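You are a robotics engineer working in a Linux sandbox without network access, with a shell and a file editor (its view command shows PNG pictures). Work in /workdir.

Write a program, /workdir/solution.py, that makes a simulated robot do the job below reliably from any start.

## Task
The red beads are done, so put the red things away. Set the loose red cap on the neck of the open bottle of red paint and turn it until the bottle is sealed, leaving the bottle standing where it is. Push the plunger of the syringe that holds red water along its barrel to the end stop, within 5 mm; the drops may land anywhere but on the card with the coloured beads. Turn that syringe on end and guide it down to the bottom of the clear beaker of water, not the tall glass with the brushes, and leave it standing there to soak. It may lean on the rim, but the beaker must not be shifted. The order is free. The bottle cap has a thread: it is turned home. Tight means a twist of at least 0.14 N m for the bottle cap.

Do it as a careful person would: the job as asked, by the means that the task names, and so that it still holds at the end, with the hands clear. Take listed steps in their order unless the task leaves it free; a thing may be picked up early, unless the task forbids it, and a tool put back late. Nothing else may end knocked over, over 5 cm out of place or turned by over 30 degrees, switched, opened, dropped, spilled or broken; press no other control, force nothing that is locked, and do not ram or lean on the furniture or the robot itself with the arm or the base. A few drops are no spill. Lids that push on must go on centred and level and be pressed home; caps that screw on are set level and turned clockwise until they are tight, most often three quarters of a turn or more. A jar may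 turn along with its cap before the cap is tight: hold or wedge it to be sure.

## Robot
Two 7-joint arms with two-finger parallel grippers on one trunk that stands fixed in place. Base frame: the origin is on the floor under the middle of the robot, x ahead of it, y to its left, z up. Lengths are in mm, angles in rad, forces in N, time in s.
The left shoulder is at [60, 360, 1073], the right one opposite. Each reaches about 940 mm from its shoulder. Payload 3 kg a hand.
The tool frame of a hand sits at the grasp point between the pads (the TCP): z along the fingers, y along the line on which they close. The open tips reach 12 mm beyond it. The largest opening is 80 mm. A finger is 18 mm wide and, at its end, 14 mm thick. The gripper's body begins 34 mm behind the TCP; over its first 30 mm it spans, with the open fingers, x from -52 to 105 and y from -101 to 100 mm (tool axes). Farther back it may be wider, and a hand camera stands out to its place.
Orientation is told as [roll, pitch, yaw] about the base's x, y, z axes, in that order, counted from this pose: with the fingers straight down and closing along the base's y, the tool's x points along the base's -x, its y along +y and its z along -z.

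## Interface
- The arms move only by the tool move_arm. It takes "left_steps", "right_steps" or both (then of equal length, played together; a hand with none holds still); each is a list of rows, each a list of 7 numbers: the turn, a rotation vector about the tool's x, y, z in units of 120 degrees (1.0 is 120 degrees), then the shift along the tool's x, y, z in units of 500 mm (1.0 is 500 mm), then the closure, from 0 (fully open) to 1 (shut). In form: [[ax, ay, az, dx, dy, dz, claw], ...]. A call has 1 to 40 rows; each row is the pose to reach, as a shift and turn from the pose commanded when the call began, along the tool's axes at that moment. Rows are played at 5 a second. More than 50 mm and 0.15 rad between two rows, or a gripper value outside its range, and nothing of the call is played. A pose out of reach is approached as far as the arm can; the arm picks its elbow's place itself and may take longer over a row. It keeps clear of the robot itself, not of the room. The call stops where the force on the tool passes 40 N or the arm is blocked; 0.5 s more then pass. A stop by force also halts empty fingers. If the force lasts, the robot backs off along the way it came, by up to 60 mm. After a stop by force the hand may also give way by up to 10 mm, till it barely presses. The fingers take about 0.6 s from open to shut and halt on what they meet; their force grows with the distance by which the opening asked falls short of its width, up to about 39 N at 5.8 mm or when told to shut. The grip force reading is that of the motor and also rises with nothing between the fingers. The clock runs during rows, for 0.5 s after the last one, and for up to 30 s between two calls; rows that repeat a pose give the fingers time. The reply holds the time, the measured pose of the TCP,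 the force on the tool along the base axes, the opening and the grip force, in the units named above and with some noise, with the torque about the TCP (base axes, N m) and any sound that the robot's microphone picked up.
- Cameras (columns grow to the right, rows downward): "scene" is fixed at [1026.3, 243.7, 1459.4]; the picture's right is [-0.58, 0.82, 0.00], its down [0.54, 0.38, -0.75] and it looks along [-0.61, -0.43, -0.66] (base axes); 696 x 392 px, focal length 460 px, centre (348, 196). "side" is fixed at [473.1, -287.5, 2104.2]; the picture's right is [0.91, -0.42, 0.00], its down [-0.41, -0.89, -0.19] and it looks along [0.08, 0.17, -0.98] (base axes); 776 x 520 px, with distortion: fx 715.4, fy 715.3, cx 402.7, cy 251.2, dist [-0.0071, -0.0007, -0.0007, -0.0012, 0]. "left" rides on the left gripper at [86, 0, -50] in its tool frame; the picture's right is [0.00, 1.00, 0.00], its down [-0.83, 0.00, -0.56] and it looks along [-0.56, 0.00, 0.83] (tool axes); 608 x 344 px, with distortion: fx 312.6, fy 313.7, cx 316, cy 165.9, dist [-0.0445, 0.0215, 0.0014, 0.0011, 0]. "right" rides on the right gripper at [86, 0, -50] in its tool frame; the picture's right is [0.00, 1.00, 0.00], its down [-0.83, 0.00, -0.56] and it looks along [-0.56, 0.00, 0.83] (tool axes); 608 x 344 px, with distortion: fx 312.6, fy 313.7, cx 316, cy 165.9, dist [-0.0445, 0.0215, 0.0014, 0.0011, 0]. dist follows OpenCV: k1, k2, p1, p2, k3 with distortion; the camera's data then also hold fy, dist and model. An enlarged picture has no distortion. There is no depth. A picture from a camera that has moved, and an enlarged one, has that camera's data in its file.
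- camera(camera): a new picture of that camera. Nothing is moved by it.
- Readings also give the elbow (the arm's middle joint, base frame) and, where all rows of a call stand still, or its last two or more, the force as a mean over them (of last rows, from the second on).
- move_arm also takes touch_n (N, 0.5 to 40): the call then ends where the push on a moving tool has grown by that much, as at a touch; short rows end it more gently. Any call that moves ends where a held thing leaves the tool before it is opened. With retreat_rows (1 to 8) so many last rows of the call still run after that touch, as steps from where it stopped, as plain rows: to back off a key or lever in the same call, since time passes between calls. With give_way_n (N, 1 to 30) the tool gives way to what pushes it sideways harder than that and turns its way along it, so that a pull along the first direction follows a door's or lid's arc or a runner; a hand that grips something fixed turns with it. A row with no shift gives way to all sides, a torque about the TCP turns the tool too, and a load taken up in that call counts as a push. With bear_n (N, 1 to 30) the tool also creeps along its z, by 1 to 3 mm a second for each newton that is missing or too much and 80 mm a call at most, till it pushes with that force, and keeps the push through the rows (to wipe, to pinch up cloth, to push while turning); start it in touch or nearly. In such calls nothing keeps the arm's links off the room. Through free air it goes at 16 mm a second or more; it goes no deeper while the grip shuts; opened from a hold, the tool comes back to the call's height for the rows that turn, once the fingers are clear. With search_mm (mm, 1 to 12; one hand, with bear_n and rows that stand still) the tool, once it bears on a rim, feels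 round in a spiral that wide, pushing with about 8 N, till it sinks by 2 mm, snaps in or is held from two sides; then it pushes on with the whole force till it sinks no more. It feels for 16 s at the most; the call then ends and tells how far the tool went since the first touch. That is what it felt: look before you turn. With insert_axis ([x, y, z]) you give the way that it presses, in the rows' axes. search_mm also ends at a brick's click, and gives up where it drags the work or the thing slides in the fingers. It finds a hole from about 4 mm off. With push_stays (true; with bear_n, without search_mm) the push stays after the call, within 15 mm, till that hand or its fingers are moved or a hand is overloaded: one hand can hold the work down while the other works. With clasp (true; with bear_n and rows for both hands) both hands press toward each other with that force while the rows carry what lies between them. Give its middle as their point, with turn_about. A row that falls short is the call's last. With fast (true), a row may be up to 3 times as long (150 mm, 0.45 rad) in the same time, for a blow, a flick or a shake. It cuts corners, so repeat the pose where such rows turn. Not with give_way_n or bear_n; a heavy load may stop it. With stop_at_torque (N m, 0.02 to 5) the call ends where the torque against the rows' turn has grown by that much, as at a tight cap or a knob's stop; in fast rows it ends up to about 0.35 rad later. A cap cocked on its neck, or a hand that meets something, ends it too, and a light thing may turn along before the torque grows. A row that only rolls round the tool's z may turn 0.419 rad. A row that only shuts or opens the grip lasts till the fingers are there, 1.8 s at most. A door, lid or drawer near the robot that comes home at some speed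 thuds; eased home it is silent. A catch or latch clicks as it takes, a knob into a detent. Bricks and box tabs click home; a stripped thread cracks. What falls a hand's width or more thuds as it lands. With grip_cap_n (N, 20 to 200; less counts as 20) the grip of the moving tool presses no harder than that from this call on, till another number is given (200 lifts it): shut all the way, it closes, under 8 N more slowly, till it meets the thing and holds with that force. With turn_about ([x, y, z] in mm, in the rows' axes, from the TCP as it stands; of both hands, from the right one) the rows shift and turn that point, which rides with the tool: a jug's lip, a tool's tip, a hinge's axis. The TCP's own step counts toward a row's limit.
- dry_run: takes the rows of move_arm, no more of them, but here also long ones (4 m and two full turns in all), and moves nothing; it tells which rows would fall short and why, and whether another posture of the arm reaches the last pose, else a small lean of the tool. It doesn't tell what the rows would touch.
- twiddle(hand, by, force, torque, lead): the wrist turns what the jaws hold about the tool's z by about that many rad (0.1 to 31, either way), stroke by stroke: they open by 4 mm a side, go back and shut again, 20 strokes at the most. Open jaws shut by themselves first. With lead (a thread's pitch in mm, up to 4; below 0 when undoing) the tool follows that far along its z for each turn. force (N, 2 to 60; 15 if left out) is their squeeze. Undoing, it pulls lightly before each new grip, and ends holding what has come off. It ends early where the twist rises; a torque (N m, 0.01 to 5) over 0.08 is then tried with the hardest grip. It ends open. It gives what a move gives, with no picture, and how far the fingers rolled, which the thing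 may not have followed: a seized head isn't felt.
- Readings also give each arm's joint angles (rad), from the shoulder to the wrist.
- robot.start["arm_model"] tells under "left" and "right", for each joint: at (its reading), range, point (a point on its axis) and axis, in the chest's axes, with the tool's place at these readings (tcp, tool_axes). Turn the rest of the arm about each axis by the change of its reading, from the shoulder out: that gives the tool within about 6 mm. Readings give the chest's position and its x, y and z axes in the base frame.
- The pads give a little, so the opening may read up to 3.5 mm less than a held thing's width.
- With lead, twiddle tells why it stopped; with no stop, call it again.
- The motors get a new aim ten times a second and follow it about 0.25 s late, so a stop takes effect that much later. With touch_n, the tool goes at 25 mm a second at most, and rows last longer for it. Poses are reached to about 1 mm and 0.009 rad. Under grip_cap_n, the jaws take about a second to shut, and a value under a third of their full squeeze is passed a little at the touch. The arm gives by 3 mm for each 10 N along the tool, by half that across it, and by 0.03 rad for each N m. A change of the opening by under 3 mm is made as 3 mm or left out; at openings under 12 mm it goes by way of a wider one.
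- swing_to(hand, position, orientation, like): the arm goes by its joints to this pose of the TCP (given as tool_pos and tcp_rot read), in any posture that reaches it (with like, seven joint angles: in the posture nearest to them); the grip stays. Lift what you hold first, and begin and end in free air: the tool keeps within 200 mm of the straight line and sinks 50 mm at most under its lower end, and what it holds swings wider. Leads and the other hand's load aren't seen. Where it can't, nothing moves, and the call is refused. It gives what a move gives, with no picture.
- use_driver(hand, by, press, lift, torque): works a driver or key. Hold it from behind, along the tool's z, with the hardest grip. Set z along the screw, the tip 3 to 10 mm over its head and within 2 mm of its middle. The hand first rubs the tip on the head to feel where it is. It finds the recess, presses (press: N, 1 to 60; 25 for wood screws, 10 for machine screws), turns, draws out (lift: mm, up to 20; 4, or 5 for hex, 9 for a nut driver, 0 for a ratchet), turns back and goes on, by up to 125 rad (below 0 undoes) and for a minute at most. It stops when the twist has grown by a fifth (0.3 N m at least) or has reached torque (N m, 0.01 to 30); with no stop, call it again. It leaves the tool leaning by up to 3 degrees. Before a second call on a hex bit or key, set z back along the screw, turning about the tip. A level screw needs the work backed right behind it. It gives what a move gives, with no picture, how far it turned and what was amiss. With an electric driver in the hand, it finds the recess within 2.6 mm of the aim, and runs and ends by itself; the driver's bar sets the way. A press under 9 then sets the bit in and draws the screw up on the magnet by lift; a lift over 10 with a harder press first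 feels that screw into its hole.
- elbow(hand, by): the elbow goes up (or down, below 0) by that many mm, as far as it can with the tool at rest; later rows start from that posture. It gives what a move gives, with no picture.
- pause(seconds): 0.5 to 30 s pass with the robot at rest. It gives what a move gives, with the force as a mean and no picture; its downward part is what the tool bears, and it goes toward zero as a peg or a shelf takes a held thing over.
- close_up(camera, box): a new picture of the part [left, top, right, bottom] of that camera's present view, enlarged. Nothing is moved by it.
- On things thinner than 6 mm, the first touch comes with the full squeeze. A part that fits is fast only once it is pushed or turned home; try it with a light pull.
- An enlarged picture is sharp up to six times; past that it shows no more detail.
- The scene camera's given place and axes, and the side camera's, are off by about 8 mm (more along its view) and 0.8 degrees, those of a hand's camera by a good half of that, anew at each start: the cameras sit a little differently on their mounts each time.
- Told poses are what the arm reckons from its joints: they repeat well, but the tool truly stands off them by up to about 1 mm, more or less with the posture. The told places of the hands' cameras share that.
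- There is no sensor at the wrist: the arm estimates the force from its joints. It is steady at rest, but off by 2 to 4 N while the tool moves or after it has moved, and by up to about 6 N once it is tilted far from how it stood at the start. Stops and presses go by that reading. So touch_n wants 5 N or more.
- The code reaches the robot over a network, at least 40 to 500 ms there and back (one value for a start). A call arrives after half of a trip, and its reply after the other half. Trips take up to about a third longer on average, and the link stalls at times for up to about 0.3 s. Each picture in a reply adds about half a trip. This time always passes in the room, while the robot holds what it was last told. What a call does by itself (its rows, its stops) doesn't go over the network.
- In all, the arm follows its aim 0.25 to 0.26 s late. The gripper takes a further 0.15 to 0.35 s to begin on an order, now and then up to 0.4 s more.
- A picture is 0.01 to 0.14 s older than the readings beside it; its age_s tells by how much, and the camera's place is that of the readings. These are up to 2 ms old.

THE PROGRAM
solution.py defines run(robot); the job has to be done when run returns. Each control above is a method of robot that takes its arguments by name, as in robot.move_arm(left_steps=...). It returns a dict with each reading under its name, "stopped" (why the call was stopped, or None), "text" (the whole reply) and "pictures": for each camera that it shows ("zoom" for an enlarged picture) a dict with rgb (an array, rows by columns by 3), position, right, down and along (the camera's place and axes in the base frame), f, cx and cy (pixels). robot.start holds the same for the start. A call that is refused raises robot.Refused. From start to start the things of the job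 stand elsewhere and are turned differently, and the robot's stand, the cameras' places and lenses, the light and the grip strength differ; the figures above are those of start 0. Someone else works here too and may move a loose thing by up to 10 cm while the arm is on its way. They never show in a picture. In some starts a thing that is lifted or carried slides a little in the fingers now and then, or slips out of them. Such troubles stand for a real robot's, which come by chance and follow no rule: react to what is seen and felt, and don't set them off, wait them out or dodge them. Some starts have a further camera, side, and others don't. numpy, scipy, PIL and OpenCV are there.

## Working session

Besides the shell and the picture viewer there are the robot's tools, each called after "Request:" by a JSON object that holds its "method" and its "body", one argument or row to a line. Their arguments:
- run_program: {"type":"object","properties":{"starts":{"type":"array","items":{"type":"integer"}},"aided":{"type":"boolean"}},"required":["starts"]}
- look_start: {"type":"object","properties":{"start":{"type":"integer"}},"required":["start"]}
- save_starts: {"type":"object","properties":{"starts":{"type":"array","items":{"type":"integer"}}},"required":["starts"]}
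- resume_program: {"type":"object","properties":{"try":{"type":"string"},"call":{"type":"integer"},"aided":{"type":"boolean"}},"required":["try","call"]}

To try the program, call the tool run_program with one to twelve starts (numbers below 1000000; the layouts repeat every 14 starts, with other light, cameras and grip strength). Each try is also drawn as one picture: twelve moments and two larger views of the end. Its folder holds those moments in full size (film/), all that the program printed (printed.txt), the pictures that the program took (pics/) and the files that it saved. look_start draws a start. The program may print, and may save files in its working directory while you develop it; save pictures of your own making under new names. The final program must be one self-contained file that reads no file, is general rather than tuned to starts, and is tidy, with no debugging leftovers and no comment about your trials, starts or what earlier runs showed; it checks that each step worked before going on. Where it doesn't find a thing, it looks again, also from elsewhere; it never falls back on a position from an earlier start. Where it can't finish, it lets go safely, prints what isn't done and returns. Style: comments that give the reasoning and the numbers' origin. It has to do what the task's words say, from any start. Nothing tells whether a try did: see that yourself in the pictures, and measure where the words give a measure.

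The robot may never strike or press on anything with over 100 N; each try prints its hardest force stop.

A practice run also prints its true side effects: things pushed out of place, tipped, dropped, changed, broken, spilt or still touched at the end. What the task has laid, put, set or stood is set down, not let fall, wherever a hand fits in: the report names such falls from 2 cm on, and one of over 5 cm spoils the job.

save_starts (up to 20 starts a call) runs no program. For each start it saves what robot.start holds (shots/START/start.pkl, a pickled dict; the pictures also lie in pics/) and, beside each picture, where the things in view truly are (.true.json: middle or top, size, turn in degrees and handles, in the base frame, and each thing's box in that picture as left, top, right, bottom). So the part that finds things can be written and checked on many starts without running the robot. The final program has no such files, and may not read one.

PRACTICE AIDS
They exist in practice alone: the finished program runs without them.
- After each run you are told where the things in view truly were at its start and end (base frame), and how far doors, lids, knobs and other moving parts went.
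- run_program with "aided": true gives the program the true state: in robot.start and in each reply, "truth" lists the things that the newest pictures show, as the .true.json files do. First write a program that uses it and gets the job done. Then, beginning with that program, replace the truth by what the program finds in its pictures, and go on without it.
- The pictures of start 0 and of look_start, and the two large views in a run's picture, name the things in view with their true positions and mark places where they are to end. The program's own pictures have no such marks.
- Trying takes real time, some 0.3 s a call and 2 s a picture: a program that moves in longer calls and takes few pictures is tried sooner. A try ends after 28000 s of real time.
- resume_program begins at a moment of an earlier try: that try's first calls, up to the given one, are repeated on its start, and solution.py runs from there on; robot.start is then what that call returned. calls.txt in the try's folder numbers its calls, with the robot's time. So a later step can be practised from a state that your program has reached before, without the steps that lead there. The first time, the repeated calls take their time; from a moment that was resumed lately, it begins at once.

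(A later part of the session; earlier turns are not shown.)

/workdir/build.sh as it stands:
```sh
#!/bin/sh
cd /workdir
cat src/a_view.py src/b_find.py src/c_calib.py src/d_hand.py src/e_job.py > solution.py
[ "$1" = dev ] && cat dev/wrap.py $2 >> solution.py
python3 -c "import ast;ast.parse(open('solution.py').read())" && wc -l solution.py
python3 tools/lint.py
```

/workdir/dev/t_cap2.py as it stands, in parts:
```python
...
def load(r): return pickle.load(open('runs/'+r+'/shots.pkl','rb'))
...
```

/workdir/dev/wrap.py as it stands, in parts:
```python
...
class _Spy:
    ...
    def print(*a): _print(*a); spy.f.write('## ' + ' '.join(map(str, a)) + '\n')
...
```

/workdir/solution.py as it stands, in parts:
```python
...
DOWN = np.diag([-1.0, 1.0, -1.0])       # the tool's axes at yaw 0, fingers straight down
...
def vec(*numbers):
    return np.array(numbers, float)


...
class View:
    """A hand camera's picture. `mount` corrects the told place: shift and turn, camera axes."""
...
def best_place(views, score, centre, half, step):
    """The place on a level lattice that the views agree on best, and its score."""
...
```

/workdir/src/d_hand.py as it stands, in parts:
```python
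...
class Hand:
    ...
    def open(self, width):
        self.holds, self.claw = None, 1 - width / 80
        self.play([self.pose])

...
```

Request:
{"method": "run_program", "body": {
  "starts": [36,37,42,43,44,45,46,47],
  "aided": true
}}

```text
start 36: the program ran to its end; ended at 216 s after 192 calls; force stops 0; side effects: none; picture: runs/023_start36/film.png
truly, at the start (base frame, mm): bottle of red watercolour middle [701.0, -327.0, 815.0], turned -67.0 degrees; blue-hub syringe plunger middle [700.0, -94.0, 767.0], slid to 30.6 (shut 0.0, open 53.0); blue-hub syringe middle [700.0, -156.0, 765.0], turned 0.0 degrees; lab beaker middle [665.0, 218.0, 807.0], turned -66.0 degrees; bottle cap middle [620.0, -250.0, 768.0], turned -90.0 degrees
truly, at the end (base frame, mm): bottle of red watercolour middle [702.0, -328.0, 815.0], turned -71.0 degrees; blue-hub syringe plunger middle [670.0, 192.0, 848.0], slid to -0.0 (shut 0.0, open 53.0); blue-hub syringe middle [669.0, 201.0, 818.0], turned -13.0 degrees; lab beaker middle [665.0, 218.0, 807.0], turned -67.0 degrees; bottle cap middle [702.0, -328.0, 866.0], turned -117.0 degrees
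truly, parts that move: blue-hub syringe plunger slides from 0 (shut) to 53 (open) mm: 30.6 at the start, -0 to 30.6 on the way, -0 at the end; green-hub syringe plunger slides from 0 (shut) to 53 (open) mm: -0 at the start, -0 to -0 on the way, -0 at the end; yellow-hub syringe plunger slides from 0 (shut) to 53 (open) mm: 25.5 at the start, 25.5 to 25.5 on the way, 25.5 at the end
The cap is tight after 262 degrees.
The plunger meets its stop +1.9 mm from where it is due.

start 37: the program ran to its end; ended at 378 s after 318 calls; force stops 0; side effects: none; picture: runs/023_start37/film.png
truly, at the start (base frame, mm): bottle of red watercolour middle [640.0, -289.0, 815.0], turned -30.0 degrees; blue-hub syringe plunger middle [650.0, -94.0, 767.0], slid to 30.6 (shut 0.0, open 53.0); blue-hub syringe middle [650.0, -156.0, 765.0], turned 0.0 degrees; lab beaker middle [616.0, 133.0, 807.0], turned -80.0 degrees; bottle cap middle [570.0, -250.0, 768.0], turned -90.0 degrees; green-hub syringe middle [769.0, -344.0, 765.0], turned 176.0 degrees; green-hub syringe plunger middle [767.0, -376.0, 766.0], slid to -0.0 (shut 0.0, open 53.0); needle guard middle [803.0, -310.0, 765.0], turned -177.0 degrees; yellow-hub syringe middle [805.0, -349.0, 765.0], turned -177.0 degrees; yellow-hub syringe plunger middle [808.0, -406.0, 767.0], slid to 25.5 (shut 0.0, open 53.0)
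truly, at the end (base frame, mm): bottle of red watercolour middle [641.0, -287.0, 815.0], turned -31.0 degrees; blue-hub syringe plunger middle [624.0, 155.0, 848.0], slid to -0.0 (shut 0.0, open 53.0); blue-hub syringe middle [622.0, 146.0, 818.0], turned -23.0 degrees; lab beaker middle [616.0, 133.0, 807.0], turned -80.0 degrees; bottle cap middle [641.0, -287.0, 866.0], turned -105.0 degrees
truly, parts that move: blue-hub syringe plunger slides from 0 (shut) to 53 (open) mm: 30.6 at the start, -0 to 30.6 on the way, -0 at the end; green-hub syringe plunger slides from 0 (shut) to 53 (open) mm: -0 at the start, -0 to -0 on the way, -0 at the end; yellow-hub syringe plunger slides from 0 (shut) to 53 (open) mm: 25.5 at the start, 25.5 to 25.5 on the way, 25.5 at the end
Trouble: the cap slipped out of the right hand.
Trouble: a move of the right hand was refused (row 1 steps farther than a row can; nothing moved).
The cap is tight after 263 degrees.
The plunger meets its stop +0.2 mm from where it is due.

start 42: the program ran to its end; ended at 247 s after 223 calls; force stops 0; side effects: none; picture: runs/023_start42/film.png
truly, at the start (base frame, mm): bottle of red watercolour middle [626.0, -417.0, 815.0], turned 133.0 degrees; blue-hub syringe plunger middle [750.0, -44.0, 767.0], slid to 30.6 (shut 0.0, open 53.0); blue-hub syringe middle [750.0, -106.0, 765.0], turned 0.0 degrees; lab beaker middle [688.0, 85.0, 807.0], turned 160.0 degrees; bottle cap middle [670.0, -200.0, 768.0], turned -90.0 degrees; green-hub syringe plunger middle [867.0, -326.0, 766.0], slid to -0.0 (shut 0.0, open 53.0); green-hub syringe middle [869.0, -294.0, 765.0], turned 176.0 degrees
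truly, at the end (base frame, mm): bottle of red watercolour middle [627.0, -419.0, 815.0], turned 128.0 degrees; blue-hub syringe plunger middle [667.0, 70.0, 848.0], slid to -0.0 (shut 0.0, open 53.0); blue-hub syringe middle [674.0, 76.0, 818.0], turned -24.0 degrees; lab beaker middle [688.0, 85.0, 807.0], turned 160.0 degrees; bottle cap middle [627.0, -419.0, 866.0], turned 152.0 degrees
truly, parts that move: blue-hub syringe plunger slides from 0 (shut) to 53 (open) mm: 30.6 at the start, -0 to 30.6 on the way, -0 at the end; green-hub syringe plunger slides from 0 (shut) to 53 (open) mm: -0 at the start, -0 to -0 on the way, -0 at the end; yellow-hub syringe plunger slides from 0 (shut) to 53 (open) mm: 25.5 at the start, 25.5 to 25.5 on the way, 25.5 at the end
DROP cap _run>close_bottle>seat_cap>sight_neck>hover>travel>move_arm
Trouble: the cap slipped out of the right hand.
The cap is tight after 268 degrees.
The plunger meets its stop +1.7 mm from where it is due.

start 43: the program ran to its end; ended at 246 s after 219 calls; force stops 0; side effects: none; picture: runs/023_start43/film.png
truly, at the start (base frame, mm): bottle of red watercolour middle [556.0, -128.0, 815.0], turned -175.0 degrees; blue-hub syringe plunger middle [700.0, -94.0, 767.0], slid to 30.6 (shut 0.0, open 53.0); blue-hub syringe middle [700.0, -156.0, 765.0], turned 0.0 degrees; lab beaker middle [615.0, 105.0, 807.0], turned 70.0 degrees; bottle cap middle [620.0, -250.0, 768.0], turned -90.0 degrees; green-hub syringe middle [819.0, -344.0, 765.0], turned 176.0 degrees; green-hub syringe plunger middle [817.0, -376.0, 766.0], slid to -0.0 (shut 0.0, open 53.0); innermost cup of the lying stack middle [965.0, 167.0, 790.0], turned -148.0 degrees; stacked paper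 cup middle [968.0, 163.0, 789.0], turned 40.0 degrees; stacked paper cup middle [971.0, 158.0, 788.0], turned 19.0 degrees; stacked paper cup middle [974.0, 154.0, 787.0], turned -155.0 degrees; stacked paper cup middle [977.0, 149.0, 787.0], turned -140.0 degrees; stacked paper cup middle [980.0, 145.0, 786.0], turned 66.0 degrees; needle guard middle [853.0, -310.0, 765.0], turned -177.0 degrees; stacked paper cup middle [983.0, 140.0, 785.0], turned 34.0 degrees; yellow-hub syringe middle [855.0, -349.0, 765.0], turned -177.0 degrees
truly, at the end (base frame, mm): bottle of red watercolour middle [556.0, -128.0, 815.0], turned -179.0 degrees; blue-hub syringe plunger middle [640.0, 104.0, 848.0], slid to -0.0 (shut 0.0, open 53.0); blue-hub syringe middle [631.0, 106.0, 818.0], turned -20.0 degrees; lab beaker middle [615.0, 105.0, 807.0], turned 70.0 degrees; bottle cap middle [556.0, -128.0, 866.0], turned 147.0 degrees
truly, parts that move: blue-hub syringe plunger slides from 0 (shut) to 53 (open) mm: 30.6 at the start, -0 to 30.6 on the way, -0 at the end; green-hub syringe plunger slides from 0 (shut) to 53 (open) mm: -0 at the start, -0 to -0 on the way, -0 at the end; yellow-hub syringe plunger slides from 0 (shut) to 53 (open) mm: 25.5 at the start, 25.5 to 25.5 on the way, 25.5 at the end
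DROP cap _run>close_bottle>seat_cap>sight_neck>hover>travel>move_arm
Trouble: the cap slipped out of the right hand.
The cap is tight after 264 degrees.
The plunger meets its stop +0.1 mm from where it is due.

start 44: the program ran to its end; ended at 321 s after 203 calls; force stops 0; side effects: none; picture: runs/023_start44/film.png
truly, at the start (base frame, mm): bottle of red watercolour middle [789.0, -104.0, 815.0], turned 125.0 degrees; blue-hub syringe plunger middle [700.0, -94.0, 767.0], slid to 30.6 (shut 0.0, open 53.0); blue-hub syringe middle [700.0, -156.0, 765.0], turned 0.0 degrees; lab beaker middle [729.0, 98.0, 807.0], turned -41.0 degrees; bottle cap middle [620.0, -250.0, 768.0], turned -90.0 degrees; green-hub syringe middle [819.0, -344.0, 765.0], turned 176.0 degrees; green-hub syringe plunger middle [817.0, -376.0, 766.0], slid to -0.0 (shut 0.0, open 53.0); needle guard middle [853.0, -310.0, 765.0], turned -177.0 degrees
truly, at the end (base frame, mm): bottle of red watercolour middle [789.0, -104.0, 815.0], turned 125.0 degrees; blue-hub syringe plunger middle [754.0, 92.0, 848.0], slid to 0.2 (shut 0.0, open 53.0); blue-hub syringe middle [745.0, 94.0, 818.0], turned -18.0 degrees; lab beaker middle [729.0, 98.0, 807.0], turned -41.0 degrees
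truly, parts that move: blue-hub syringe plunger slides from 0 (shut) to 53 (open) mm: 30.6 at the start, -0 to 30.6 on the way, 0.2 at the end; green-hub syringe plunger slides from 0 (shut) to 53 (open) mm: -0 at the start, -0 to -0 on the way, -0 at the end; yellow-hub syringe plunger slides from 0 (shut) to 53 (open) mm: 25.5 at the start, 25.5 to 25.5 on the way, 25.5 at the end
DROP cap _run>close_bottle>seat_cap>sight_neck>hover>move_arm
Trouble: the cap slipped out of the right hand.
Trouble: the cap is not to be seen.
The plunger meets its stop +0.9 mm from where it is due.
Not done: the bottle is not sealed.

start 45: the program ran to its end; ended at 247 s after 204 calls; force stops 0; side effects: none; picture: runs/023_start45/film.png
truly, at the start (base frame, mm): bottle of red watercolour middle [550.0, -338.0, 815.0], turned -95.0 degrees; blue-hub syringe plunger middle [650.0, -44.0, 767.0], slid to 30.6 (shut 0.0, open 53.0); blue-hub syringe middle [650.0, -106.0, 765.0], turned 0.0 degrees; lab beaker middle [637.0, 237.0, 807.0], turned -156.0 degrees; bottle cap middle [570.0, -200.0, 768.0], turned -90.0 degrees
truly, at the end (base frame, mm): bottle of red watercolour middle [549.0, -337.0, 815.0], turned -96.0 degrees; blue-hub syringe plunger middle [647.0, 215.0, 848.0], slid to 0.2 (shut 0.0, open 53.0); blue-hub syringe middle [643.0, 224.0, 817.0], turned -11.0 degrees; lab beaker middle [637.0, 237.0, 807.0], turned -156.0 degrees; bottle cap middle [549.0, -337.0, 866.0], turned -178.0 degrees
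truly, parts that move: blue-hub syringe plunger slides from 0 (shut) to 53 (open) mm: 30.6 at the start, -0 to 30.6 on the way, 0.2 at the end; green-hub syringe plunger slides from 0 (shut) to 53 (open) mm: -0 at the start, -0 to -0 on the way, -0 at the end; yellow-hub syringe plunger slides from 0 (shut) to 53 (open) mm: 25.5 at the start, 25.5 to 25.5 on the way, 25.5 at the end
The cap is tight after 263 degrees.
DROP syringe _run>soak_syringe>empty_syringe>travel>move_arm
Trouble: the syringe slipped out of the right hand.
The plunger meets its stop +1.4 mm from where it is due.

start 46: the program ran to its end; ended at 284 s after 195 calls; force stops 0; side effects: red syringe was dropped, not set down; picture: runs/023_start46/film.png
truly, at the start (base frame, mm): bottle of red watercolour middle [790.0, -318.0, 815.0], turned 109.0 degrees; blue-hub syringe plunger middle [750.0, 6.0, 767.0], slid to 30.6 (shut 0.0, open 53.0); blue-hub syringe middle [750.0, -56.0, 765.0], turned 0.0 degrees; lab beaker middle [772.0, 360.0, 807.0], turned -81.0 degrees; bottle cap middle [670.0, -150.0, 768.0], turned -90.0 degrees
truly, at the end (base frame, mm): bottle of red watercolour middle [792.0, -317.0, 815.0], turned 107.0 degrees; blue-hub syringe plunger middle [638.0, 335.0, 766.0], slid to 0.0 (shut 0.0, open 53.0); blue-hub syringe middle [653.0, 307.0, 765.0], turned 29.0 degrees; lab beaker middle [772.0, 360.0, 807.0], turned -81.0 degrees; bottle cap middle [792.0, -317.0, 866.0], turned -162.0 degrees
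truly, parts that move: blue-hub syringe plunger slides from 0 (shut) to 53 (open) mm: 30.6 at the start, -0 to 30.6 on the way, 0 at the end; green-hub syringe plunger slides from 0 (shut) to 53 (open) mm: -0 at the start, -0 to -0 on the way, -0 at the end; yellow-hub syringe plunger slides from 0 (shut) to 53 (open) mm: 25.5 at the start, 25.5 to 25.5 on the way, 25.5 at the end
The cap is tight after 263 degrees.
The plunger meets its stop +0.7 mm from where it is due.
DROP flange _run>soak_syringe>stand_in_beaker>find>travel>move_arm
Trouble: the flange slipped out of the left hand.
Trouble: the left hand has no room to grip the syringe.
Trouble: the left hand has no room to grip the syringe.
Trouble: the left hand has no room to grip the syringe.
Trouble: the left hand has no room to grip the syringe.
Trouble: the left hand has no room to grip the syringe.
Not done: the syringe does not stand in the beaker.

start 47: the program ran to its end; ended at 320 s after 248 calls; force stops 0; side effects: none; picture: runs/023_start47/film.png
truly, at the start (base frame, mm): bottle of red watercolour middle [724.0, -438.0, 815.0], turned 120.0 degrees; blue-hub syringe plunger middle [700.0, -44.0, 767.0], slid to 30.6 (shut 0.0, open 53.0); blue-hub syringe middle [700.0, -106.0, 765.0], turned 0.0 degrees; lab beaker middle [563.0, 18.0, 807.0], turned 94.0 degrees
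truly, at the end (base frame, mm): bottle of red watercolour middle [725.0, -439.0, 815.0], turned 115.0 degrees; blue-hub syringe plunger middle [581.0, 37.0, 849.0], slid to 0.0 (shut 0.0, open 53.0); blue-hub syringe middle [575.0, 31.0, 818.0], turned -32.0 degrees; lab beaker middle [563.0, 18.0, 807.0], turned 94.0 degrees; bottle cap middle [725.0, -439.0, 866.0], turned -101.0 degrees
truly, parts that move: blue-hub syringe plunger slides from 0 (shut) to 53 (open) mm: 30.6 at the start, -0 to 30.6 on the way, 0 at the end; green-hub syringe plunger slides from 0 (shut) to 53 (open) mm: -0 at the start, -0 to -0 on the way, -0 at the end; yellow-hub syringe plunger slides from 0 (shut) to 53 (open) mm: 25.5 at the start, 25.5 to 25.5 on the way, 25.5 at the end
DROP cap _run>close_bottle>seat_cap>sight_neck>hover>travel>move_arm
Trouble: the cap slipped out of the right hand.
The cap is tight after 267 degrees.
The plunger meets its stop -1.2 mm from where it is due.
```

```bash
cd /workdir && python3 tools/ev.py runs/023*; tools/lg runs/023_start37 | sed -n '45,175p' | grep -v "look cam right$" | cut -c1-190
```

```text
023_start36 rel 260.0 hooks 0 damp 0 bot d 1 turn -4.0 tilt 0.0 plu [-0.0] syr z 818.0 bea d 0 | cap 262 plu +1.9
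023_start37 rel 261.0 hooks 1 damp 0 bot d 2 turn -1.0 tilt 0.0 plu [-0.0] syr z 818.0 bea d 0 | Trouble: the cap slipped out of the right hand. Trouble: a move of the right hand was refused (row 1 steps farther than a row can; nothing moved). cap 263 plu +0.2
023_start42 rel 261.0 hooks 0 damp 0 bot d 2 turn -5.0 tilt 0.0 plu [-0.0] syr z 818.0 bea d 0 | DROP cap _run>close_bottle>seat_cap>sight_neck>hover>travel>move_arm Trouble: the cap slipped out of the right hand. cap 268 plu +1.7
023_start43 rel 261.0 hooks 0 damp 0 bot d 0 turn -4.0 tilt 0.0 plu [-0.0] syr z 818.0 bea d 0 | DROP cap _run>close_bottle>seat_cap>sight_neck>hover>travel>move_arm [cap moved [620.0, -250.0]->[602.0, -255.0] at 48 close_bottle>seat_cap>sight_neck>hover>travel] Trouble: the cap slipped out of the right hand. cap 264 plu +0.1
023_start44 rel 0 hooks 0 damp 0 bot d 0 turn 0.0 tilt 0.0 plu [0.2] syr z 818.0 bea d 0 | DROP cap _run>close_bottle>seat_cap>sight_neck>hover>move_arm Trouble: the cap slipped out of the right hand. Trouble: the cap is not to be seen. plu +0.9 Not done: the bottle is not sealed.
023_start45 rel 261.0 hooks 0 damp 0 bot d 1 turn -1.0 tilt 0.0 plu [0.2] syr z 817.0 bea d 0 | cap 263 DROP syringe _run>soak_syringe>empty_syringe>travel>move_arm Trouble: the syringe slipped out of the right hand. plu +1.4
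023_start46 rel 260.0 hooks 0 damp 0 bot d 2 turn -2.0 tilt 0.0 plu [0.0] syr z 765.0 bea d 0 | cap 263 plu +0.7 DROP flange _run>soak_syringe>stand_in_beaker>find>travel>move_arm Trouble: the flange slipped out of the left hand. Trouble: the left hand has no room to grip the syringe. Trouble: the left hand has no room to grip the syringe. Trouble: the left hand has no room to grip the syringe. Trouble: the left hand has no room to grip the syringe. Trouble: the left hand has no room to grip the syringe. Not done: the syringe does not stand in the beaker.
023_start47 rel 260.0 hooks 0 damp 0 bot d 1 turn -5.0 tilt 0.0 plu [0.0] syr z 818.0 bea d 0 | DROP cap _run>close_bottle>seat_cap>sight_neck>hover>travel>move_arm Trouble: the cap slipped out of the right hand. cap 267 plu -1.2
45 _run>take>pick>settle r [566.8,-251.9,789.2] [-0.002,-0.494,0.199] F[0.4,-0.4,1.0] Tz0.08 w46.0 
46 _run>take>pick>settle r [566.0,-252.4,789.3] [-0.005,-0.506,0.201] F[0.2,0.7,-0.3] Tz0.01 w46.0 
47 _run>take>pick>touch r [565.8,-252.6,775.6] [-0.005,-0.504,0.202] F[-1.5,-1.2,-0.2] Tz0.16 w46.0 {'touch_n': 5} TOUCH9 
48 _run>take>pick>settle r [565.9,-252.8,775.6] [0.004,-0.501,0.197] F[-2.0,-0.6,0.1] Tz0.08 w46.0 
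49 _run>take>pick>settle r [566.0,-252.5,776.6] [0.004,-0.501,0.197] F[-1.0,-0.7,-0.3] Tz0.03 w46.0 
50 _run>take>pick>grasp>shut r [565.9,-252.5,776.7] [0.004,-0.501,0.197] F[-1.1,-0.8,-0.2] Tz0.04 w26.4 cap(570,-251,768,-90,0)
51 _run>take>put_down>travel r [566.0,-251.4,920.7] [0.002,-0.501,0.197] F[-1.3,0.0,-1.2] Tz-0.1 w26.4 cap(571,-250,912,-90,0)
52 _run>take>put_down>travel r [575.0,-459.9,921.0] [-0.002,-0.5,-0.185] F[-0.2,0.1,0.1] Tz0.02 w26.4 cap(580,-461,913,-113,1)
53 _run>take>put_down>travel r [573.8,-460.4,801.4] [-0.002,-0.501,-0.185] F[-0.4,0.6,-0.1] Tz0.05 w26.4 cap(578,-461,793,-113,1)
54 _run>take>put_down>touch r [573.7,-460.2,776.6] [-0.002,-0.5,-0.185] F[-1.2,0.6,1.9] Tz0.13 w26.4 {'touch_n': 5} TOUCH14 cap(578,-461,768,-113,1)
55 _run>take>put_down>open r [573.7,-460.3,776.5] [-0.002,-0.5,-0.185] F[-0.7,0.6,1.3] Tz0.12 w45.6 cap(580,-452,768,-112,0)
56 _run>take>put_down r [573.6,-460.2,816.4] [-0.002,-0.5,-0.185] F[-0.7,0.4,0.3] Tz-0.03 w45.6 
57 _run>take>pick>find>travel r [573.6,-461.1,920.8] [-0.004,-0.498,-0.185] F[0.6,0.6,-0.3] Tz0.01 w45.6 
58 _run>take>pick>find>travel r [494.9,-443.8,1030.8] [0.003,-0.005,-0.192] F[0.5,-0.6,-0.7] Tz-0.04 w45.6 
60 _run>take>pick>open r [495.6,-443.9,1031.1] [0.002,0.0,-0.195] F[-0.1,-0.4,-1.0] Tz-0.04 w45.6 
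61 _run>take>pick>travel r [555.8,-450.0,922.7] [0.0,0.002,-0.185] F[0.2,-0.7,-0.1] Tz0.07 w45.6 
63 _run>take>pick>descend r [578.8,-454.1,922.1] [0.0,0.0,-0.187] F[-0.9,-0.2,-0.2] Tz-0.01 w45.6 
64 _run>take>pick>descend r [581.3,-453.1,822.1] [0.0,-0.002,-0.176] F[-0.4,-1.6,-1.0] Tz0.03 w45.6 
66 _run>take>pick>settle r [578.9,-452.0,788.7] [0.0,0.0,-0.187] F[-0.2,-0.9,-0.9] Tz0.02 w45.6 
67 _run>take>pick>touch r [578.4,-452.8,772.6] [0.0,0.0,-0.187] F[-0.5,-1.1,-1.1] Tz-0.03 w45.6 {'touch_n': 5} TOUCH11 
68 _run>take>pick>settle r [579.7,-452.2,775.6] [0.0,0.002,-0.178] F[-0.2,-1.6,-1.6] Tz-0.16 w45.6 
69 _run>take>pick>settle r [579.6,-452.2,775.1] [0.0,0.002,-0.178] F[-0.6,-1.3,-1.6] Tz-0.14 w45.6 
70 _run>take>pick>settle r [579.6,-452.2,775.1] [0.0,0.002,-0.187] F[-0.6,-1.4,-1.6] Tz-0.14 w45.6 
71 _run>take>pick>settle r [578.7,-452.8,776.2] [0.0,0.002,-0.187] F[-0.8,-1.4,-1.5] Tz-0.16 w45.6 
72 _run>take>pick>settle r [579.1,-452.7,775.6] [0.0,0.002,-0.187] F[-0.2,-1.6,-1.4] Tz-0.11 w45.6 
73 _run>take>pick>grasp>shut r [579.0,-452.7,775.7] [0.005,-0.003,-0.18] F[1.2,-0.2,-1.1] Tz-0.09 w26.8 
74 _run>seat_cap>sight_neck>hover>travel r [578.2,-452.0,919.7] [0.005,-0.003,-0.18] F[2.0,-1.3,-1.9] Tz0.01 w26.8 cap(579,-452,912,-112,0)
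75 _run>seat_cap>sight_neck>hover>travel r [620.6,-345.7,918.7] [-0.007,0.0,0.255] F[0.3,-1.7,-0.3] Tz0.02 w0.0 stopped in row 4 (right hand): the held thing left the tool; the commanded pos
## Trouble: the cap slipped out of the right hand.
76 _run>tidy>clear_hands r [620.1,-345.5,949.0] [-0.007,0.0,0.253] F[0.1,-0.8,-2.5] Tz0.05 w0.0 
77 _run>tidy>clear_hands>park>travel r [450.4,-419.9,1129.4] [0.0,-0.002,0.002] F[0.2,0.2,-1.5] Tz0.0 w0.0 
78 _run>find>travel r [560.2,-303.1,1029.6] [0.0,-0.002,0.11] F[0.1,-1.1,-1.8] Tz0.0 w0.0 
80 _run>sight_neck>hover>travel r [640.2,-290.4,919.9] [0.003,0.002,0.48] F[0.3,-1.0,-1.2] Tz0.06 w0.0 
81 _run>sight_neck>hover>travel r [640.3,-291.4,903.2] [-0.003,0.0,0.478] F[-0.3,0.0,-1.0] Tz0.15 w0.0 
83 _run>sight_neck>hover r [640.4,-291.2,903.5] [0.002,0.0,-3.074] F[-0.6,-1.3,0.4] Tz0.06 w0.0 
84 _run>sight_neck>hover r [639.8,-291.5,903.6] [0.001,0.002,-2.667] F[0.7,-0.9,-1.5] Tz-0.01 w0.0 
87 _run>take>pick>find>travel r [640.2,-291.8,920.0] [0.002,0.002,-2.67] F[0.4,-0.7,-0.9] Tz-0.12 w0.0 
88 _run>take>pick>find>travel r [563.6,-335.0,1004.5] [0.002,0.004,0.852] F[0.4,-0.8,-1.6] Tz-0.05 w0.0 
89 _run>take>pick>find>travel r [540.9,-347.9,1028.9] [0.002,-0.005,0.028] F[0.5,-0.7,-2.2] Tz-0.05 w0.0 
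91 _run>take>pick>inspect_cap>travel r [606.0,-414.4,919.0] [-0.003,0.007,-1.298] F[0.3,-1.8,-1.0] Tz0.02 w0.0 
93 _run>take>pick>inspect_cap>travel r [607.0,-414.5,919.8] [-0.004,-0.002,-0.499] F[1.0,-1.4,-2.7] Tz0.09 w0.0 
95 _run>take>pick>inspect_cap>travel r [607.3,-415.6,919.0] [-0.004,0.0,0.305] F[-1.2,-0.6,-0.9] Tz0.03 w0.0 
97 _run>take>pick>inspect_cap>travel r [606.3,-414.0,920.5] [0.005,-0.002,1.093] F[-0.8,0.0,-1.2] Tz0.01 w0.0 
99 _run>take>pick>open r [606.3,-413.9,920.5] [0.005,-0.002,1.089] F[-0.8,0.2,-1.0] Tz0.02 w46.2 
100 _run>take>pick>travel r [595.7,-436.6,920.6] [-0.003,0.002,1.107] F[1.3,-0.2,-0.6] Tz-0.07 w46.2 
102 _run>take>pick>descend r [607.7,-413.3,920.5] [0.005,0.002,1.094] F[-0.8,-0.6,-1.6] Tz-0.07 w46.2 
103 _run>take>pick>descend r [607.9,-412.3,820.8] [-0.004,-0.005,1.105] F[-0.5,-1.4,-0.9] Tz0.11 w46.2 
105 _run>take>pick>find>travel r [607.4,-412.5,919.1] [-0.004,-0.005,1.105] F[0.2,-1.5,-2.4] Tz0.02 w46.2 
106 _run>take>pick>find>travel r [528.3,-405.0,1030.2] [0.003,-0.004,-0.094] F[-0.3,-1.2,-1.7] Tz0.04 w46.2 
108 _run>take>pick>open r [527.9,-404.8,1030.2] [0.002,-0.002,-0.092] F[-0.3,-0.5,-1.4] Tz0.04 w46.2 
109 _run>take>pick>travel r [585.0,-425.7,920.7] [0.004,0.004,0.391] F[-0.7,0.3,-0.3] Tz0.11 w46.2 
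111 _run>take>pick>descend r [607.4,-413.4,919.8] [-0.007,-0.001,0.403] F[0.1,-0.8,-1.7] Tz-0.05 w46.2 
112 _run>take>pick>descend r [606.9,-412.6,820.6] [0.002,0.004,0.403] F[0.0,-1.0,-0.5] Tz-0.01 w46.2 
114 _run>take>pick>settle r [607.8,-412.9,788.0] [0.004,-0.005,0.401] F[-1.5,-1.0,-1.0] Tz0.1 w46.2 
115 _run>take>pick>settle r [607.7,-413.0,788.1] [0.004,-0.005,0.401] F[-1.5,-1.1,-1.2] Tz0.1 w46.2 
116 _run>take>pick>settle r [607.7,-412.8,788.2] [-0.007,0.0,0.391] F[-0.1,-1.0,-0.2] Tz0.07 w46.2 
117 _run>take>pick>settle r [607.9,-412.4,787.5] [0.001,0.004,0.402] F[0.3,-1.2,-0.6] Tz0.09 w46.2 
118 _run>take>pick>settle r [606.9,-413.2,787.4] [0.001,0.004,0.402] F[-0.3,-1.1,-1.2] Tz0.09 w46.2 
119 _run>take>pick>touch r [607.5,-412.8,772.6] [0.0,0.004,0.402] F[-0.4,-0.1,-1.5] Tz-0.01 w46.2 {'touch_n': 5} TOUCH10 
120 _run>take>pick>settle r [606.7,-413.0,775.3] [0.003,-0.005,0.401] F[0.3,-0.5,-1.7] Tz-0.1 w46.2 
121 _run>take>pick>settle r [606.8,-413.0,775.5] [0.003,-0.005,0.401] F[0.4,0.0,-1.8] Tz-0.09 w46.2 
122 _run>take>pick>grasp>shut r [607.2,-412.5,775.5] [-0.002,-0.007,0.402] F[0.7,-0.2,-1.4] Tz-0.07 w26.6 cap(606,-413,768,-30,0)
123 _run>seat_cap>sight_neck>hover>travel r [607.7,-412.4,919.2] [-0.002,-0.007,0.399] F[0.4,-1.4,-1.5] Tz0.05 w26.6 cap(607,-412,912,-30,0)
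124 _run>seat_cap>sight_neck>hover>travel r [640.5,-291.5,919.9] [0.002,0.003,0.471] F[-0.8,-1.1,-0.8] Tz0.03 w26.6 cap(640,-292,912,-26,1)
125 _run>seat_cap>sight_neck>hover>travel r [640.2,-292.5,903.1] [0.0,0.003,0.48] F[-0.8,-1.7,-1.2] Tz0.07 w26.6 cap(639,-293,896,-25,1)
127 _run>seat_cap>sight_neck>hover r [641.0,-289.8,903.7] [0.0,0.003,-3.079] F[0.7,-0.4,-0.5] Tz0.03 w26.4 cap(642,-289,893,132,0)
128 _run>seat_cap>sight_neck>hover r [639.8,-288.3,903.9] [-0.002,0.0,-2.656] F[-0.5,-1.1,-1.5] Tz-0.04 w26.4 cap(641,-288,893,156,0)
131 _run>seat_cap>settle r [640.9,-289.8,893.6] [-0.002,0.0,-2.66] F[0.1,-1.1,-0.2] Tz0.13 w26.4 cap(642,-289,883,156,0)
132 _run>seat_cap>settle r [640.4,-289.7,894.9] [0.005,0.002,-2.651] F[-0.3,-0.8,-0.8] Tz0.07 w26.4 cap(641,-289,884,156,0)
133 _run>seat_cap>settle r [640.2,-289.0,894.1] [0.003,0.0,-2.653] F[0.6,-1.1,-0.9] Tz0.04 w26.4 cap(641,-288,883,156,0)
134 _run>seat_cap>settle r [639.2,-289.7,894.1] [0.003,0.0,-2.653] F[1.3,-0.2,-1.2] Tz0.03 w26.4 cap(640,-289,883,156,0)
135 _run>seat_cap>settle r [640.5,-290.0,894.5] [-0.002,0.0,-2.66] F[1.1,0.1,-0.7] Tz0.02 w26.4 cap(641,-289,884,156,0)
136 _run>seat_cap>touch r [640.6,-289.3,888.7] [-0.002,-0.002,-2.66] F[-0.4,-0.8,-1.4] Tz0.02 w26.4 {'touch_n': 6} TOUCH6 cap(641,-288,878,156,0)
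137 _run>seat_cap>hook_cap r [629.7,-288.8,895.1] [0.145,0.314,-2.644] F[0.2,-0.9,-1.5] Tz0.02 w26.4 {'touch_n': 10} right hand out of reach,approached as far as the arm can: row 14 (row 14:
138 _run>seat_cap>touch r [629.8,-289.0,886.5] [0.148,0.314,-2.651] F[-1.3,-1.1,-0.2] Tz-0.01 w26.4 {'touch_n': 6} TOUCH8 cap(634,-288,877,154,20)
## Trouble: a move of the right hand was refused (row 1 steps farther than a row can; nothing moved).
139 _run>tidy>clear_hands>put_down>travel r [629.8,-289.4,919.0] [0.141,0.314,-2.646] F[0.5,-1.4,0.3] Tz0.0 w26.4 cap(634,-289,909,154,20)
140 _run>tidy>clear_hands>put_down>travel r [606.1,-405.7,920.7] [-0.098,-0.059,1.082] F[0.0,-1.6,-1.7] Tz-0.04 w26.4 cap(607,-406,910,10,7)
141 _run>tidy>clear_hands>put_down>travel r [593.6,-463.5,919.2] [-0.003,-0.002,-0.187] F[-0.3,0.2,-1.0] Tz-0.07 w26.4 cap(593,-463,908,-62,0)
142 _run>tidy>clear_hands>put_down>travel r [594.0,-463.7,799.3] [0.005,-0.003,-0.196] F[0.0,-0.9,-0.2] Tz0.09 w26.4 cap(593,-463,788,-63,0)
143 _run>tidy>clear_hands>put_down>touch r [593.7,-463.3,779.3] [0.005,-0.003,-0.196] F[0.3,-0.2,0.2] Tz0.08 w26.4 {'touch_n': 5} TOUCH13 cap(593,-463,768,-63,0)
144 _run>tidy>clear_hands>put_down>open r [593.8,-463.3,779.3] [0.005,-0.003,-0.196] F[0.3,0.0,0.0] Tz0.09 w45.6 
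145 _run>tidy>clear_hands>put_down r [593.7,-463.9,819.2] [0.005,-0.003,-0.196] F[0.7,-1.2,-1.0] Tz-0.14 w45.6 
146 _run>tidy>clear_hands>park>travel r [593.7,-463.7,919.4] [0.005,-0.003,-0.196] F[0.3,-1.7,-1.4] Tz-0.07 w45.6 
147 _run>tidy>clear_hands>park>travel r [451.3,-420.3,1130.0] [0.002,-0.003,0.003] F[0.3,0.2,-2.3] Tz-0.07 w45.6 
148 _run>find>travel r [559.2,-299.6,1029.4] [-0.002,0.007,0.117] F[0.8,-1.3,-1.5] Tz0.1 w45.6 
150 _run>sight_neck>hover>travel r [641.4,-289.5,919.3] [-0.003,0.002,0.481] F[-0.4,-0.8,-0.5] Tz0.07 w45.6 
151 _run>sight_neck>hover>travel r [640.9,-289.6,903.2] [-0.005,-0.001,0.48] F[-0.2,-1.7,-1.0] Tz0.08 w45.6 
153 _run>sight_neck>hover r [640.8,-289.3,904.6] [-0.004,0.002,-3.068] F[-0.8,-1.4,-1.6] Tz-0.08 w45.6 
154 _run>sight_neck>hover r [640.4,-289.9,902.6] [0.002,-0.005,-2.669] F[-0.8,-0.3,-2.7] Tz-0.05 w45.6 
157 _run>take>pick>find>travel r [640.5,-290.6,919.6] [0.0,-0.003,-2.674] F[0.3,-1.0,-1.7] Tz-0.04 w45.6 
158 _run>take>pick>find>travel r [551.7,-404.4,998.3] [0.0,-0.003,0.899] F[-0.5,-1.4,-2.3] Tz0.06 w45.6 
159 _run>take>pick>find>travel r [515.4,-448.4,1029.7] [-0.004,0.004,-0.197] F[0.6,-0.7,-1.4] Tz0.01 w45.6 
161 _run>take>pick>open r [515.5,-448.4,1029.5] [-0.003,0.004,-0.194] F[0.9,-1.4,-1.6] Tz0.02 w45.6 
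162 _run>take>pick>travel r [567.5,-462.6,920.5] [0.005,0.0,-0.185] F[-0.5,-0.8,-0.6] Tz0.04 w45.6 
164 _run>take>pick>descend r [593.4,-463.4,920.4] [-0.002,0.004,-0.176] F[-1.3,-1.0,-2.3] Tz0.06 w45.6 
165 _run>take>pick>descend r [592.9,-464.3,820.5] [0.001,-0.003,-0.185] F[0.3,-2.8,-1.2] Tz0.07 w45.6 
167 _run>take>pick>settle r [593.4,-463.7,788.3] [0.001,-0.005,-0.185] F[0.1,-1.5,0.2] Tz0.11 w45.6 
168 _run>take>pick>settle r [593.4,-463.9,788.4] [0.001,-0.005,-0.185] F[-0.3,-1.3,-0.2] Tz0.11 w45.6 
169 _run>take>pick>settle r [591.9,-464.0,787.3] [-0.007,0.0,-0.183] F[0.7,-2.4,-1.9] Tz0.07 w45.6 
170 _run>take>pick>settle r [592.7,-463.2,787.2] [0.0,0.007,-0.183] F[0.0,-2.4,-1.5] Tz0.04 w45.6 
171 _run>take>pick>settle r [592.7,-463.7,787.7] [0.007,0.002,-0.185] F[-0.8,-2.2,-2.7] Tz0.04 w45.6 
172 _run>take>pick>touch r [592.8,-464.2,772.5] [0.005,0.002,-0.183] F[-1.0,-0.8,0.3] Tz0.07 w45.6 {'touch_n': 5} TOUCH10 
173 _run>take>pick>settle r [591.8,-463.5,775.1] [0.0,-0.005,-0.185] F[-0.6,-2.1,-0.4] Tz-0.05 w45.6 
```

View /workdir/runs/023_start44/film.png

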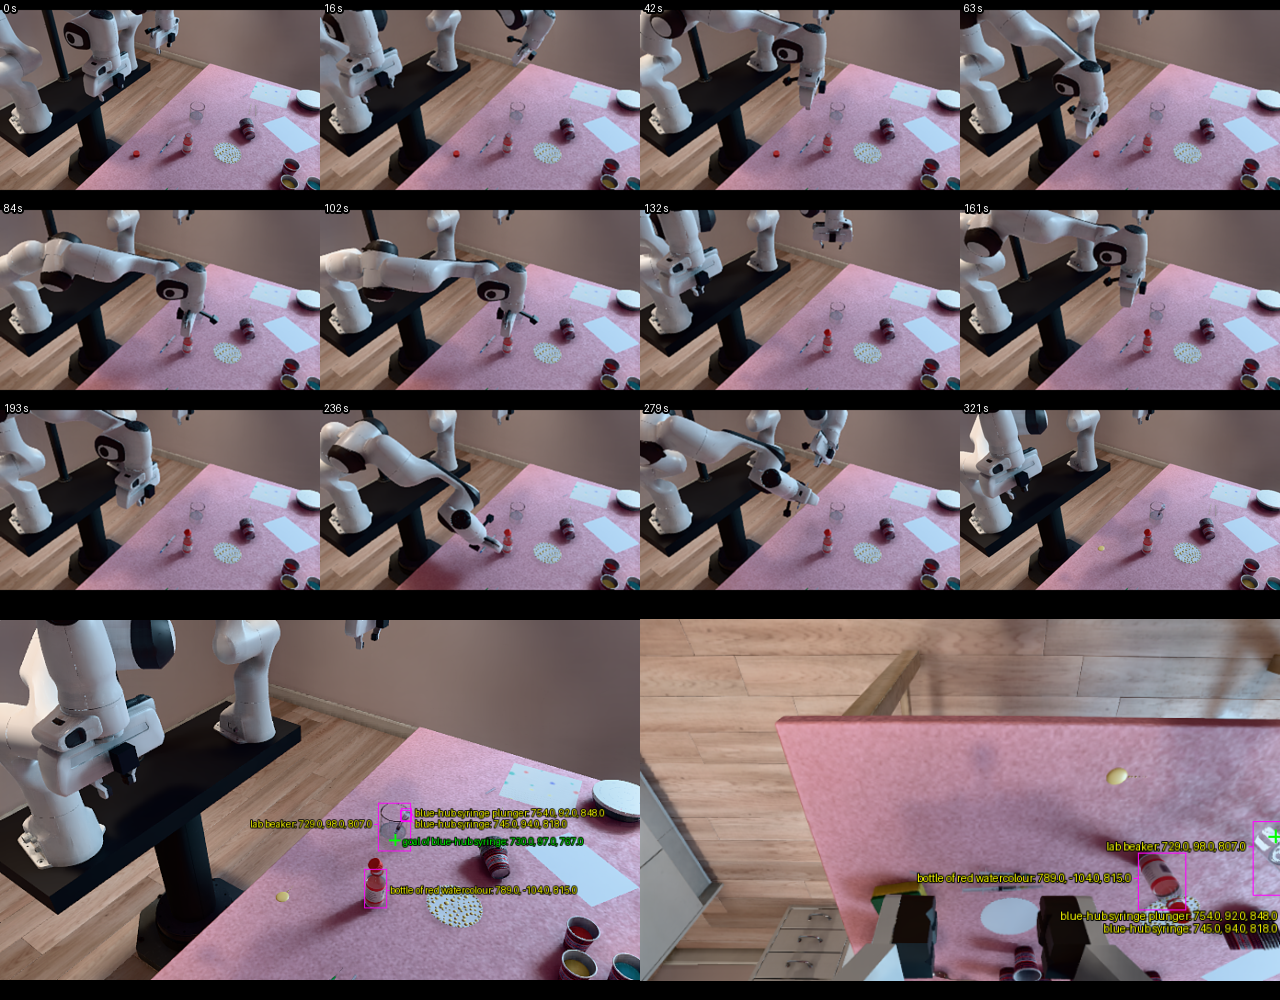

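```bash
cd /workdir && tools/lg runs/023_start44 | grep -n -A14 "DROP" | cut -c1-200; cat tools/mont.py; python3 - <<'EOF'
import pickle,numpy as np
from PIL import Image
S=pickle.load(open('runs/023_start44/shots.pkl','rb'))
ss=[s for s in S if 'sight_neck' in s['where'] or 'sight_top' in s['where']]
print([(s['n'],s['where'][-22:]) for s in ss])
ims=[np.asarray(s['pic']['rgb'],np.uint8)[60:344,150:480] for s in ss[-4:]]
Image.fromarray(np.hstack(ims)).save('view/s44.png')
EOF
```

```text
55:## DROP cap _run>seat_cap>sight_neck>hover>move_arm
56-55 _run>seat_cap>sight_neck>hover r [789.4,-105.0,903.8] [0.004,0.005,-2.855] F[-1.1,0.9,0.2] Tz-0.06 w0.0 cap(786,-108,873,13,32)
57-## Trouble: the cap slipped out of the right hand.
58-56 _run>tidy>clear_hands r [788.7,-104.1,934.3] [0.002,0.005,-2.855] F[-0.9,0.6,0.2] Tz0.02 w0.0 
59-57 _run>tidy>clear_hands>park>travel r [518.1,-355.9,1091.9] [0.0,0.002,0.682] F[-0.7,0.2,0.5] Tz-0.04 w0.0 
60-58 _run>tidy>clear_hands>park>travel r [450.0,-420.3,1130.3] [-0.002,0.002,0.0] F[-0.1,-0.6,0.6] Tz-0.07 w0.0 
61-59 _run>find>travel r [713.8,-130.6,1030.6] [0.0,0.002,0.342] F[-0.5,-0.4,0.8] Tz0.03 w0.0 
62-60 _run>find>look cam right
63-61 _run>sight_neck>hover>travel r [789.9,-104.7,920.4] [-0.002,-0.002,0.694] F[-0.3,0.8,0.3] Tz0.09 w0.0 
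64-62 _run>sight_neck>hover>travel r [789.6,-104.0,904.5] [-0.002,-0.002,0.694] F[-1.7,-0.3,-0.3] Tz0.08 w0.0 
65-63 _run>sight_neck>hover>look cam right
66-64 _run>sight_neck>hover r [789.4,-105.5,904.2] [-0.004,-0.002,-2.855] F[0.2,0.6,2.0] Tz0.05 w0.0 
67-65 _run>sight_neck>hover r [789.0,-104.8,903.6] [0.003,0.0,-2.445] F[-0.5,0.0,1.3] Tz0.02 w0.0 
68-66 _run>sight_neck>hover>look cam right
69-67 _run>sight_top>look cam right
import pickle, sys, numpy as np
from PIL import Image, ImageDraw
def mont(ims, cols, out, w=None):
    W=max(i.shape[1] for i in ims); H=max(i.shape[0] for i in ims)
    rows=(len(ims)+cols-1)//cols
    M=np.zeros((rows*H,cols*W,3),np.uint8)
    for k,i in enumerate(ims):
        r,c=divmod(k,cols); M[r*H:r*H+i.shape[0],c*W:c*W+i.shape[1]]=i
    im=Image.fromarray(M)
    if w: im=im.resize((w,int(w*M.shape[0]/M.shape[1])),Image.LANCZOS)
    im.save(out)
if __name__=='__main__':
    for cam in ['scene','side','left','right']:
        for a,b in [(0,6),(6,14)]:
            ims=[pickle.load(open(f'shots/{s}/start.pkl','rb'))['pictures'][cam]['rgb'] for s in range(a,b)]
            mont(ims,3,f'view/m_{cam}_{a}.png')
[(29, '>sight_neck>hover>look'), (32, '>sight_neck>hover>look'), (33, '_bottle>sight_top>look'), (54, '>sight_neck>hover>look'), (63, '>sight_neck>hover>look'), (66, '>sight_neck>hover>look'), (67, '_bottle>sight_top>look')]
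```

View /workdir/view/s44.png

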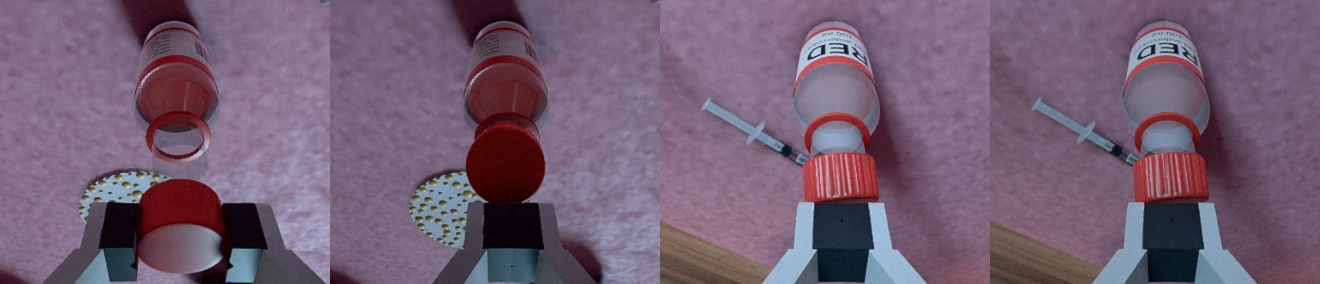

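```bash
cd /workdir && cat > dev/t_trim.py <<'EOF'
import pickle, sys, numpy as np
sys.path.insert(0,'/workdir')
from solution import *
for r in sys.argv[1:]:
    S=pickle.load(open(r+'/shots.pkl','rb'))
    sn=[s for s in S if 'sight_neck' in s['where'] and s['where'].endswith('hover>look')]
    o=[]
    for a,b in zip(sn,sn[1:]):
        if abs(math.remainder(a['rot'][2]-b['rot'][2],math.tau))>3 and b['n']-a['n']==3:
            e=[best_place([View(s['pic'],s['mount'])],collar_edge,vec(*s['T']['bot'][:2],s['table']),6,0.1)[0] for s in (a,b)]
            ax=Rotation.from_euler('xyz',b['rot']).as_matrix()@DOWN
            o.append(('C' if 'seat' in a['where'] else 'e')+str((((e[1]-e[0])/2)@ax)[:2].round(1))+str(((e[0]+e[1])/2-vec(*a['T']['bot'][:2],0))[:2].round(1)))
    print(r[9:],' '.join(o))
EOF
./build.sh > /dev/null; python3 dev/t_trim.py runs/023*; grep -h "^137 " runs/023_start37/log.txt | cut -c1-600; tools/lg runs/023_start46 | grep -A40 DROP | cut -c1-170
```

```text
start36 e[1.6 2.6][-0.4 -1.8] C[ 0.3 -0.5][-0.9 -1.6]
start37 e[0.7 2.4][-0.1 -0.2] e[ 0.6 -0.5][ 0.  -0.4] C[-0.6  0.6][ 0.  -0.4] e[-0.   0.3][ 0.2 -0.6] C[ 0.4 -0.7][-0.  -0.1]
start42 e[0.  0.6][-0.1 -0.6] e[-0.   0.1][ 0.3 -0.5] C[ 0.1 -0.2][ 0.1 -0.7]
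start43 e[0.4 1.1][-0.2  0.1] e[ 0.4 -0.1][-0.4  0. ] C[-0.1 -0.1][-0.6 -0.3]
start44 e[-0.4  0.2][ 0.6 -0.4] e[ 0.4 -0.1][ 0.1 -0.7]
start45 e[ 0.1 -0.1][-0.2  0.4] C[-0.2  0. ][-0.3  0.1]
start46 e[-0.1  0. ][0.  0.3] C[0. 0.][-0.  -0.1]
start47 e[-0.2  0.1][0.3 1.4] e[ 0.1 -0.2][0.6 1.2] C[0.  0.2][0.8 0.9]
137 t181.5 _run>close_bottle>seat_cap>hook_cap r [629.7,-288.8,895.1] [0.145,0.314,-2.644] F[0.2,-0.9,-1.5] Tz0.02 w26.4 {'touch_n': 10}  right hand out of reach,approached as far as the arm can: row 14 (row 14: joint 3,7 at its end (1 is at the shoulder); short by 3.0 mm and 0.017 rad) cap(634,-288,886,154,20)
## DROP flange _run>stand_in_beaker>find>travel>move_arm
173 _run>stand_in_beaker>find>travel l [691.1,357.8,1030.0] [-0.004,-0.005,-0.005] F[-0.3,-0.3,-0.1] Tz-0.02 w0.0 heard: thud,thud plu(0.0,) syr(653,307,765,29,91)
## Trouble: the flange slipped out of the left hand.
174 _run>tidy>clear_hands l [690.9,357.6,1060.3] [-0.004,-0.005,-0.005] F[0.1,1.2,-0.1] Tz-0.04 w0.0 
175 _run>tidy>clear_hands>park>travel l [450.1,418.5,1129.7] [0.004,-0.005,0.003] F[1.1,0.1,-1.2] Tz0.02 w0.0 
176 _run>take>pick>find>travel l [610.7,398.4,1028.5] [-0.003,0.012,0.066] F[0.6,0.2,1.6] Tz-0.21 w0.0 
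177 _run>take>pick>find>look cam left
## Trouble: the left hand has no room to grip the syringe.
178 _run>tidy>clear_hands l [610.7,398.1,1059.0] [-0.002,0.007,0.066] F[0.0,-0.3,-1.4] Tz-0.19 w0.0 
179 _run>tidy>clear_hands>park>travel l [450.8,419.1,1129.7] [0.005,-0.003,0.007] F[1.2,0.4,-0.6] Tz0.01 w0.0 
180 _run>take>pick>find>travel l [562.6,328.9,1029.9] [0.0,0.005,-0.059] F[-2.5,0.3,1.4] Tz-0.17 w0.0 
181 _run>take>pick>find>look cam left
## Trouble: the left hand has no room to grip the syringe.
182 _run>tidy>clear_hands l [563.0,329.7,1059.3] [-0.002,0.004,-0.059] F[0.9,-0.1,-0.5] Tz-0.2 w0.0 
183 _run>tidy>clear_hands>park>travel l [450.0,420.5,1129.5] [-0.004,0.001,-0.003] F[1.6,-0.7,1.2] Tz0.02 w0.0 
184 _run>take>pick>find>travel l [563.8,330.6,1030.7] [0.005,0.0,-0.056] F[-0.2,0.1,-1.3] Tz0.13 w0.0 
185 _run>take>pick>find>look cam left
## Trouble: the left hand has no room to grip the syringe.
186 _run>tidy>clear_hands l [564.3,331.4,1059.8] [0.004,-0.002,-0.056] F[0.6,0.7,-1.3] Tz-0.09 w0.0 
187 _run>tidy>clear_hands>park>travel l [450.4,419.3,1129.3] [-0.005,0.002,-0.007] F[2.0,-0.2,0.0] Tz-0.06 w0.0 
188 _run>take>pick>find>travel l [564.5,331.3,1030.3] [0.005,0.001,-0.059] F[1.1,-0.8,1.0] Tz-0.25 w0.0 
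189 _run>take>pick>find>look cam left
## Trouble: the left hand has no room to grip the syringe.
190 _run>tidy>clear_hands l [564.0,331.1,1060.1] [0.003,-0.002,-0.059] F[1.1,-0.5,0.0] Tz-0.2 w0.0 
191 _run>tidy>clear_hands>park>travel l [449.9,419.1,1130.4] [0.002,0.0,0.002] F[1.3,-0.6,0.4] Tz-0.04 w0.0 
192 _run>take>pick>find>travel l [564.4,329.8,1029.4] [0.002,0.005,-0.058] F[0.3,-0.4,1.0] Tz-0.13 w0.0 
193 _run>take>pick>find>look cam left
## Trouble: the left hand has no room to grip the syringe.
194 _run>tidy>clear_hands l [564.2,330.1,1059.5] [0.0,0.004,-0.056] F[0.0,-0.1,-0.3] Tz-0.2 w0.0 
195 _run>tidy>clear_hands>park>travel l [450.0,420.1,1128.9] [-0.005,-0.002,-0.009] F[-0.4,-1.6,-1.1] Tz-0.07 w0.0 
## Not done: the syringe does not stand in the beaker.
```

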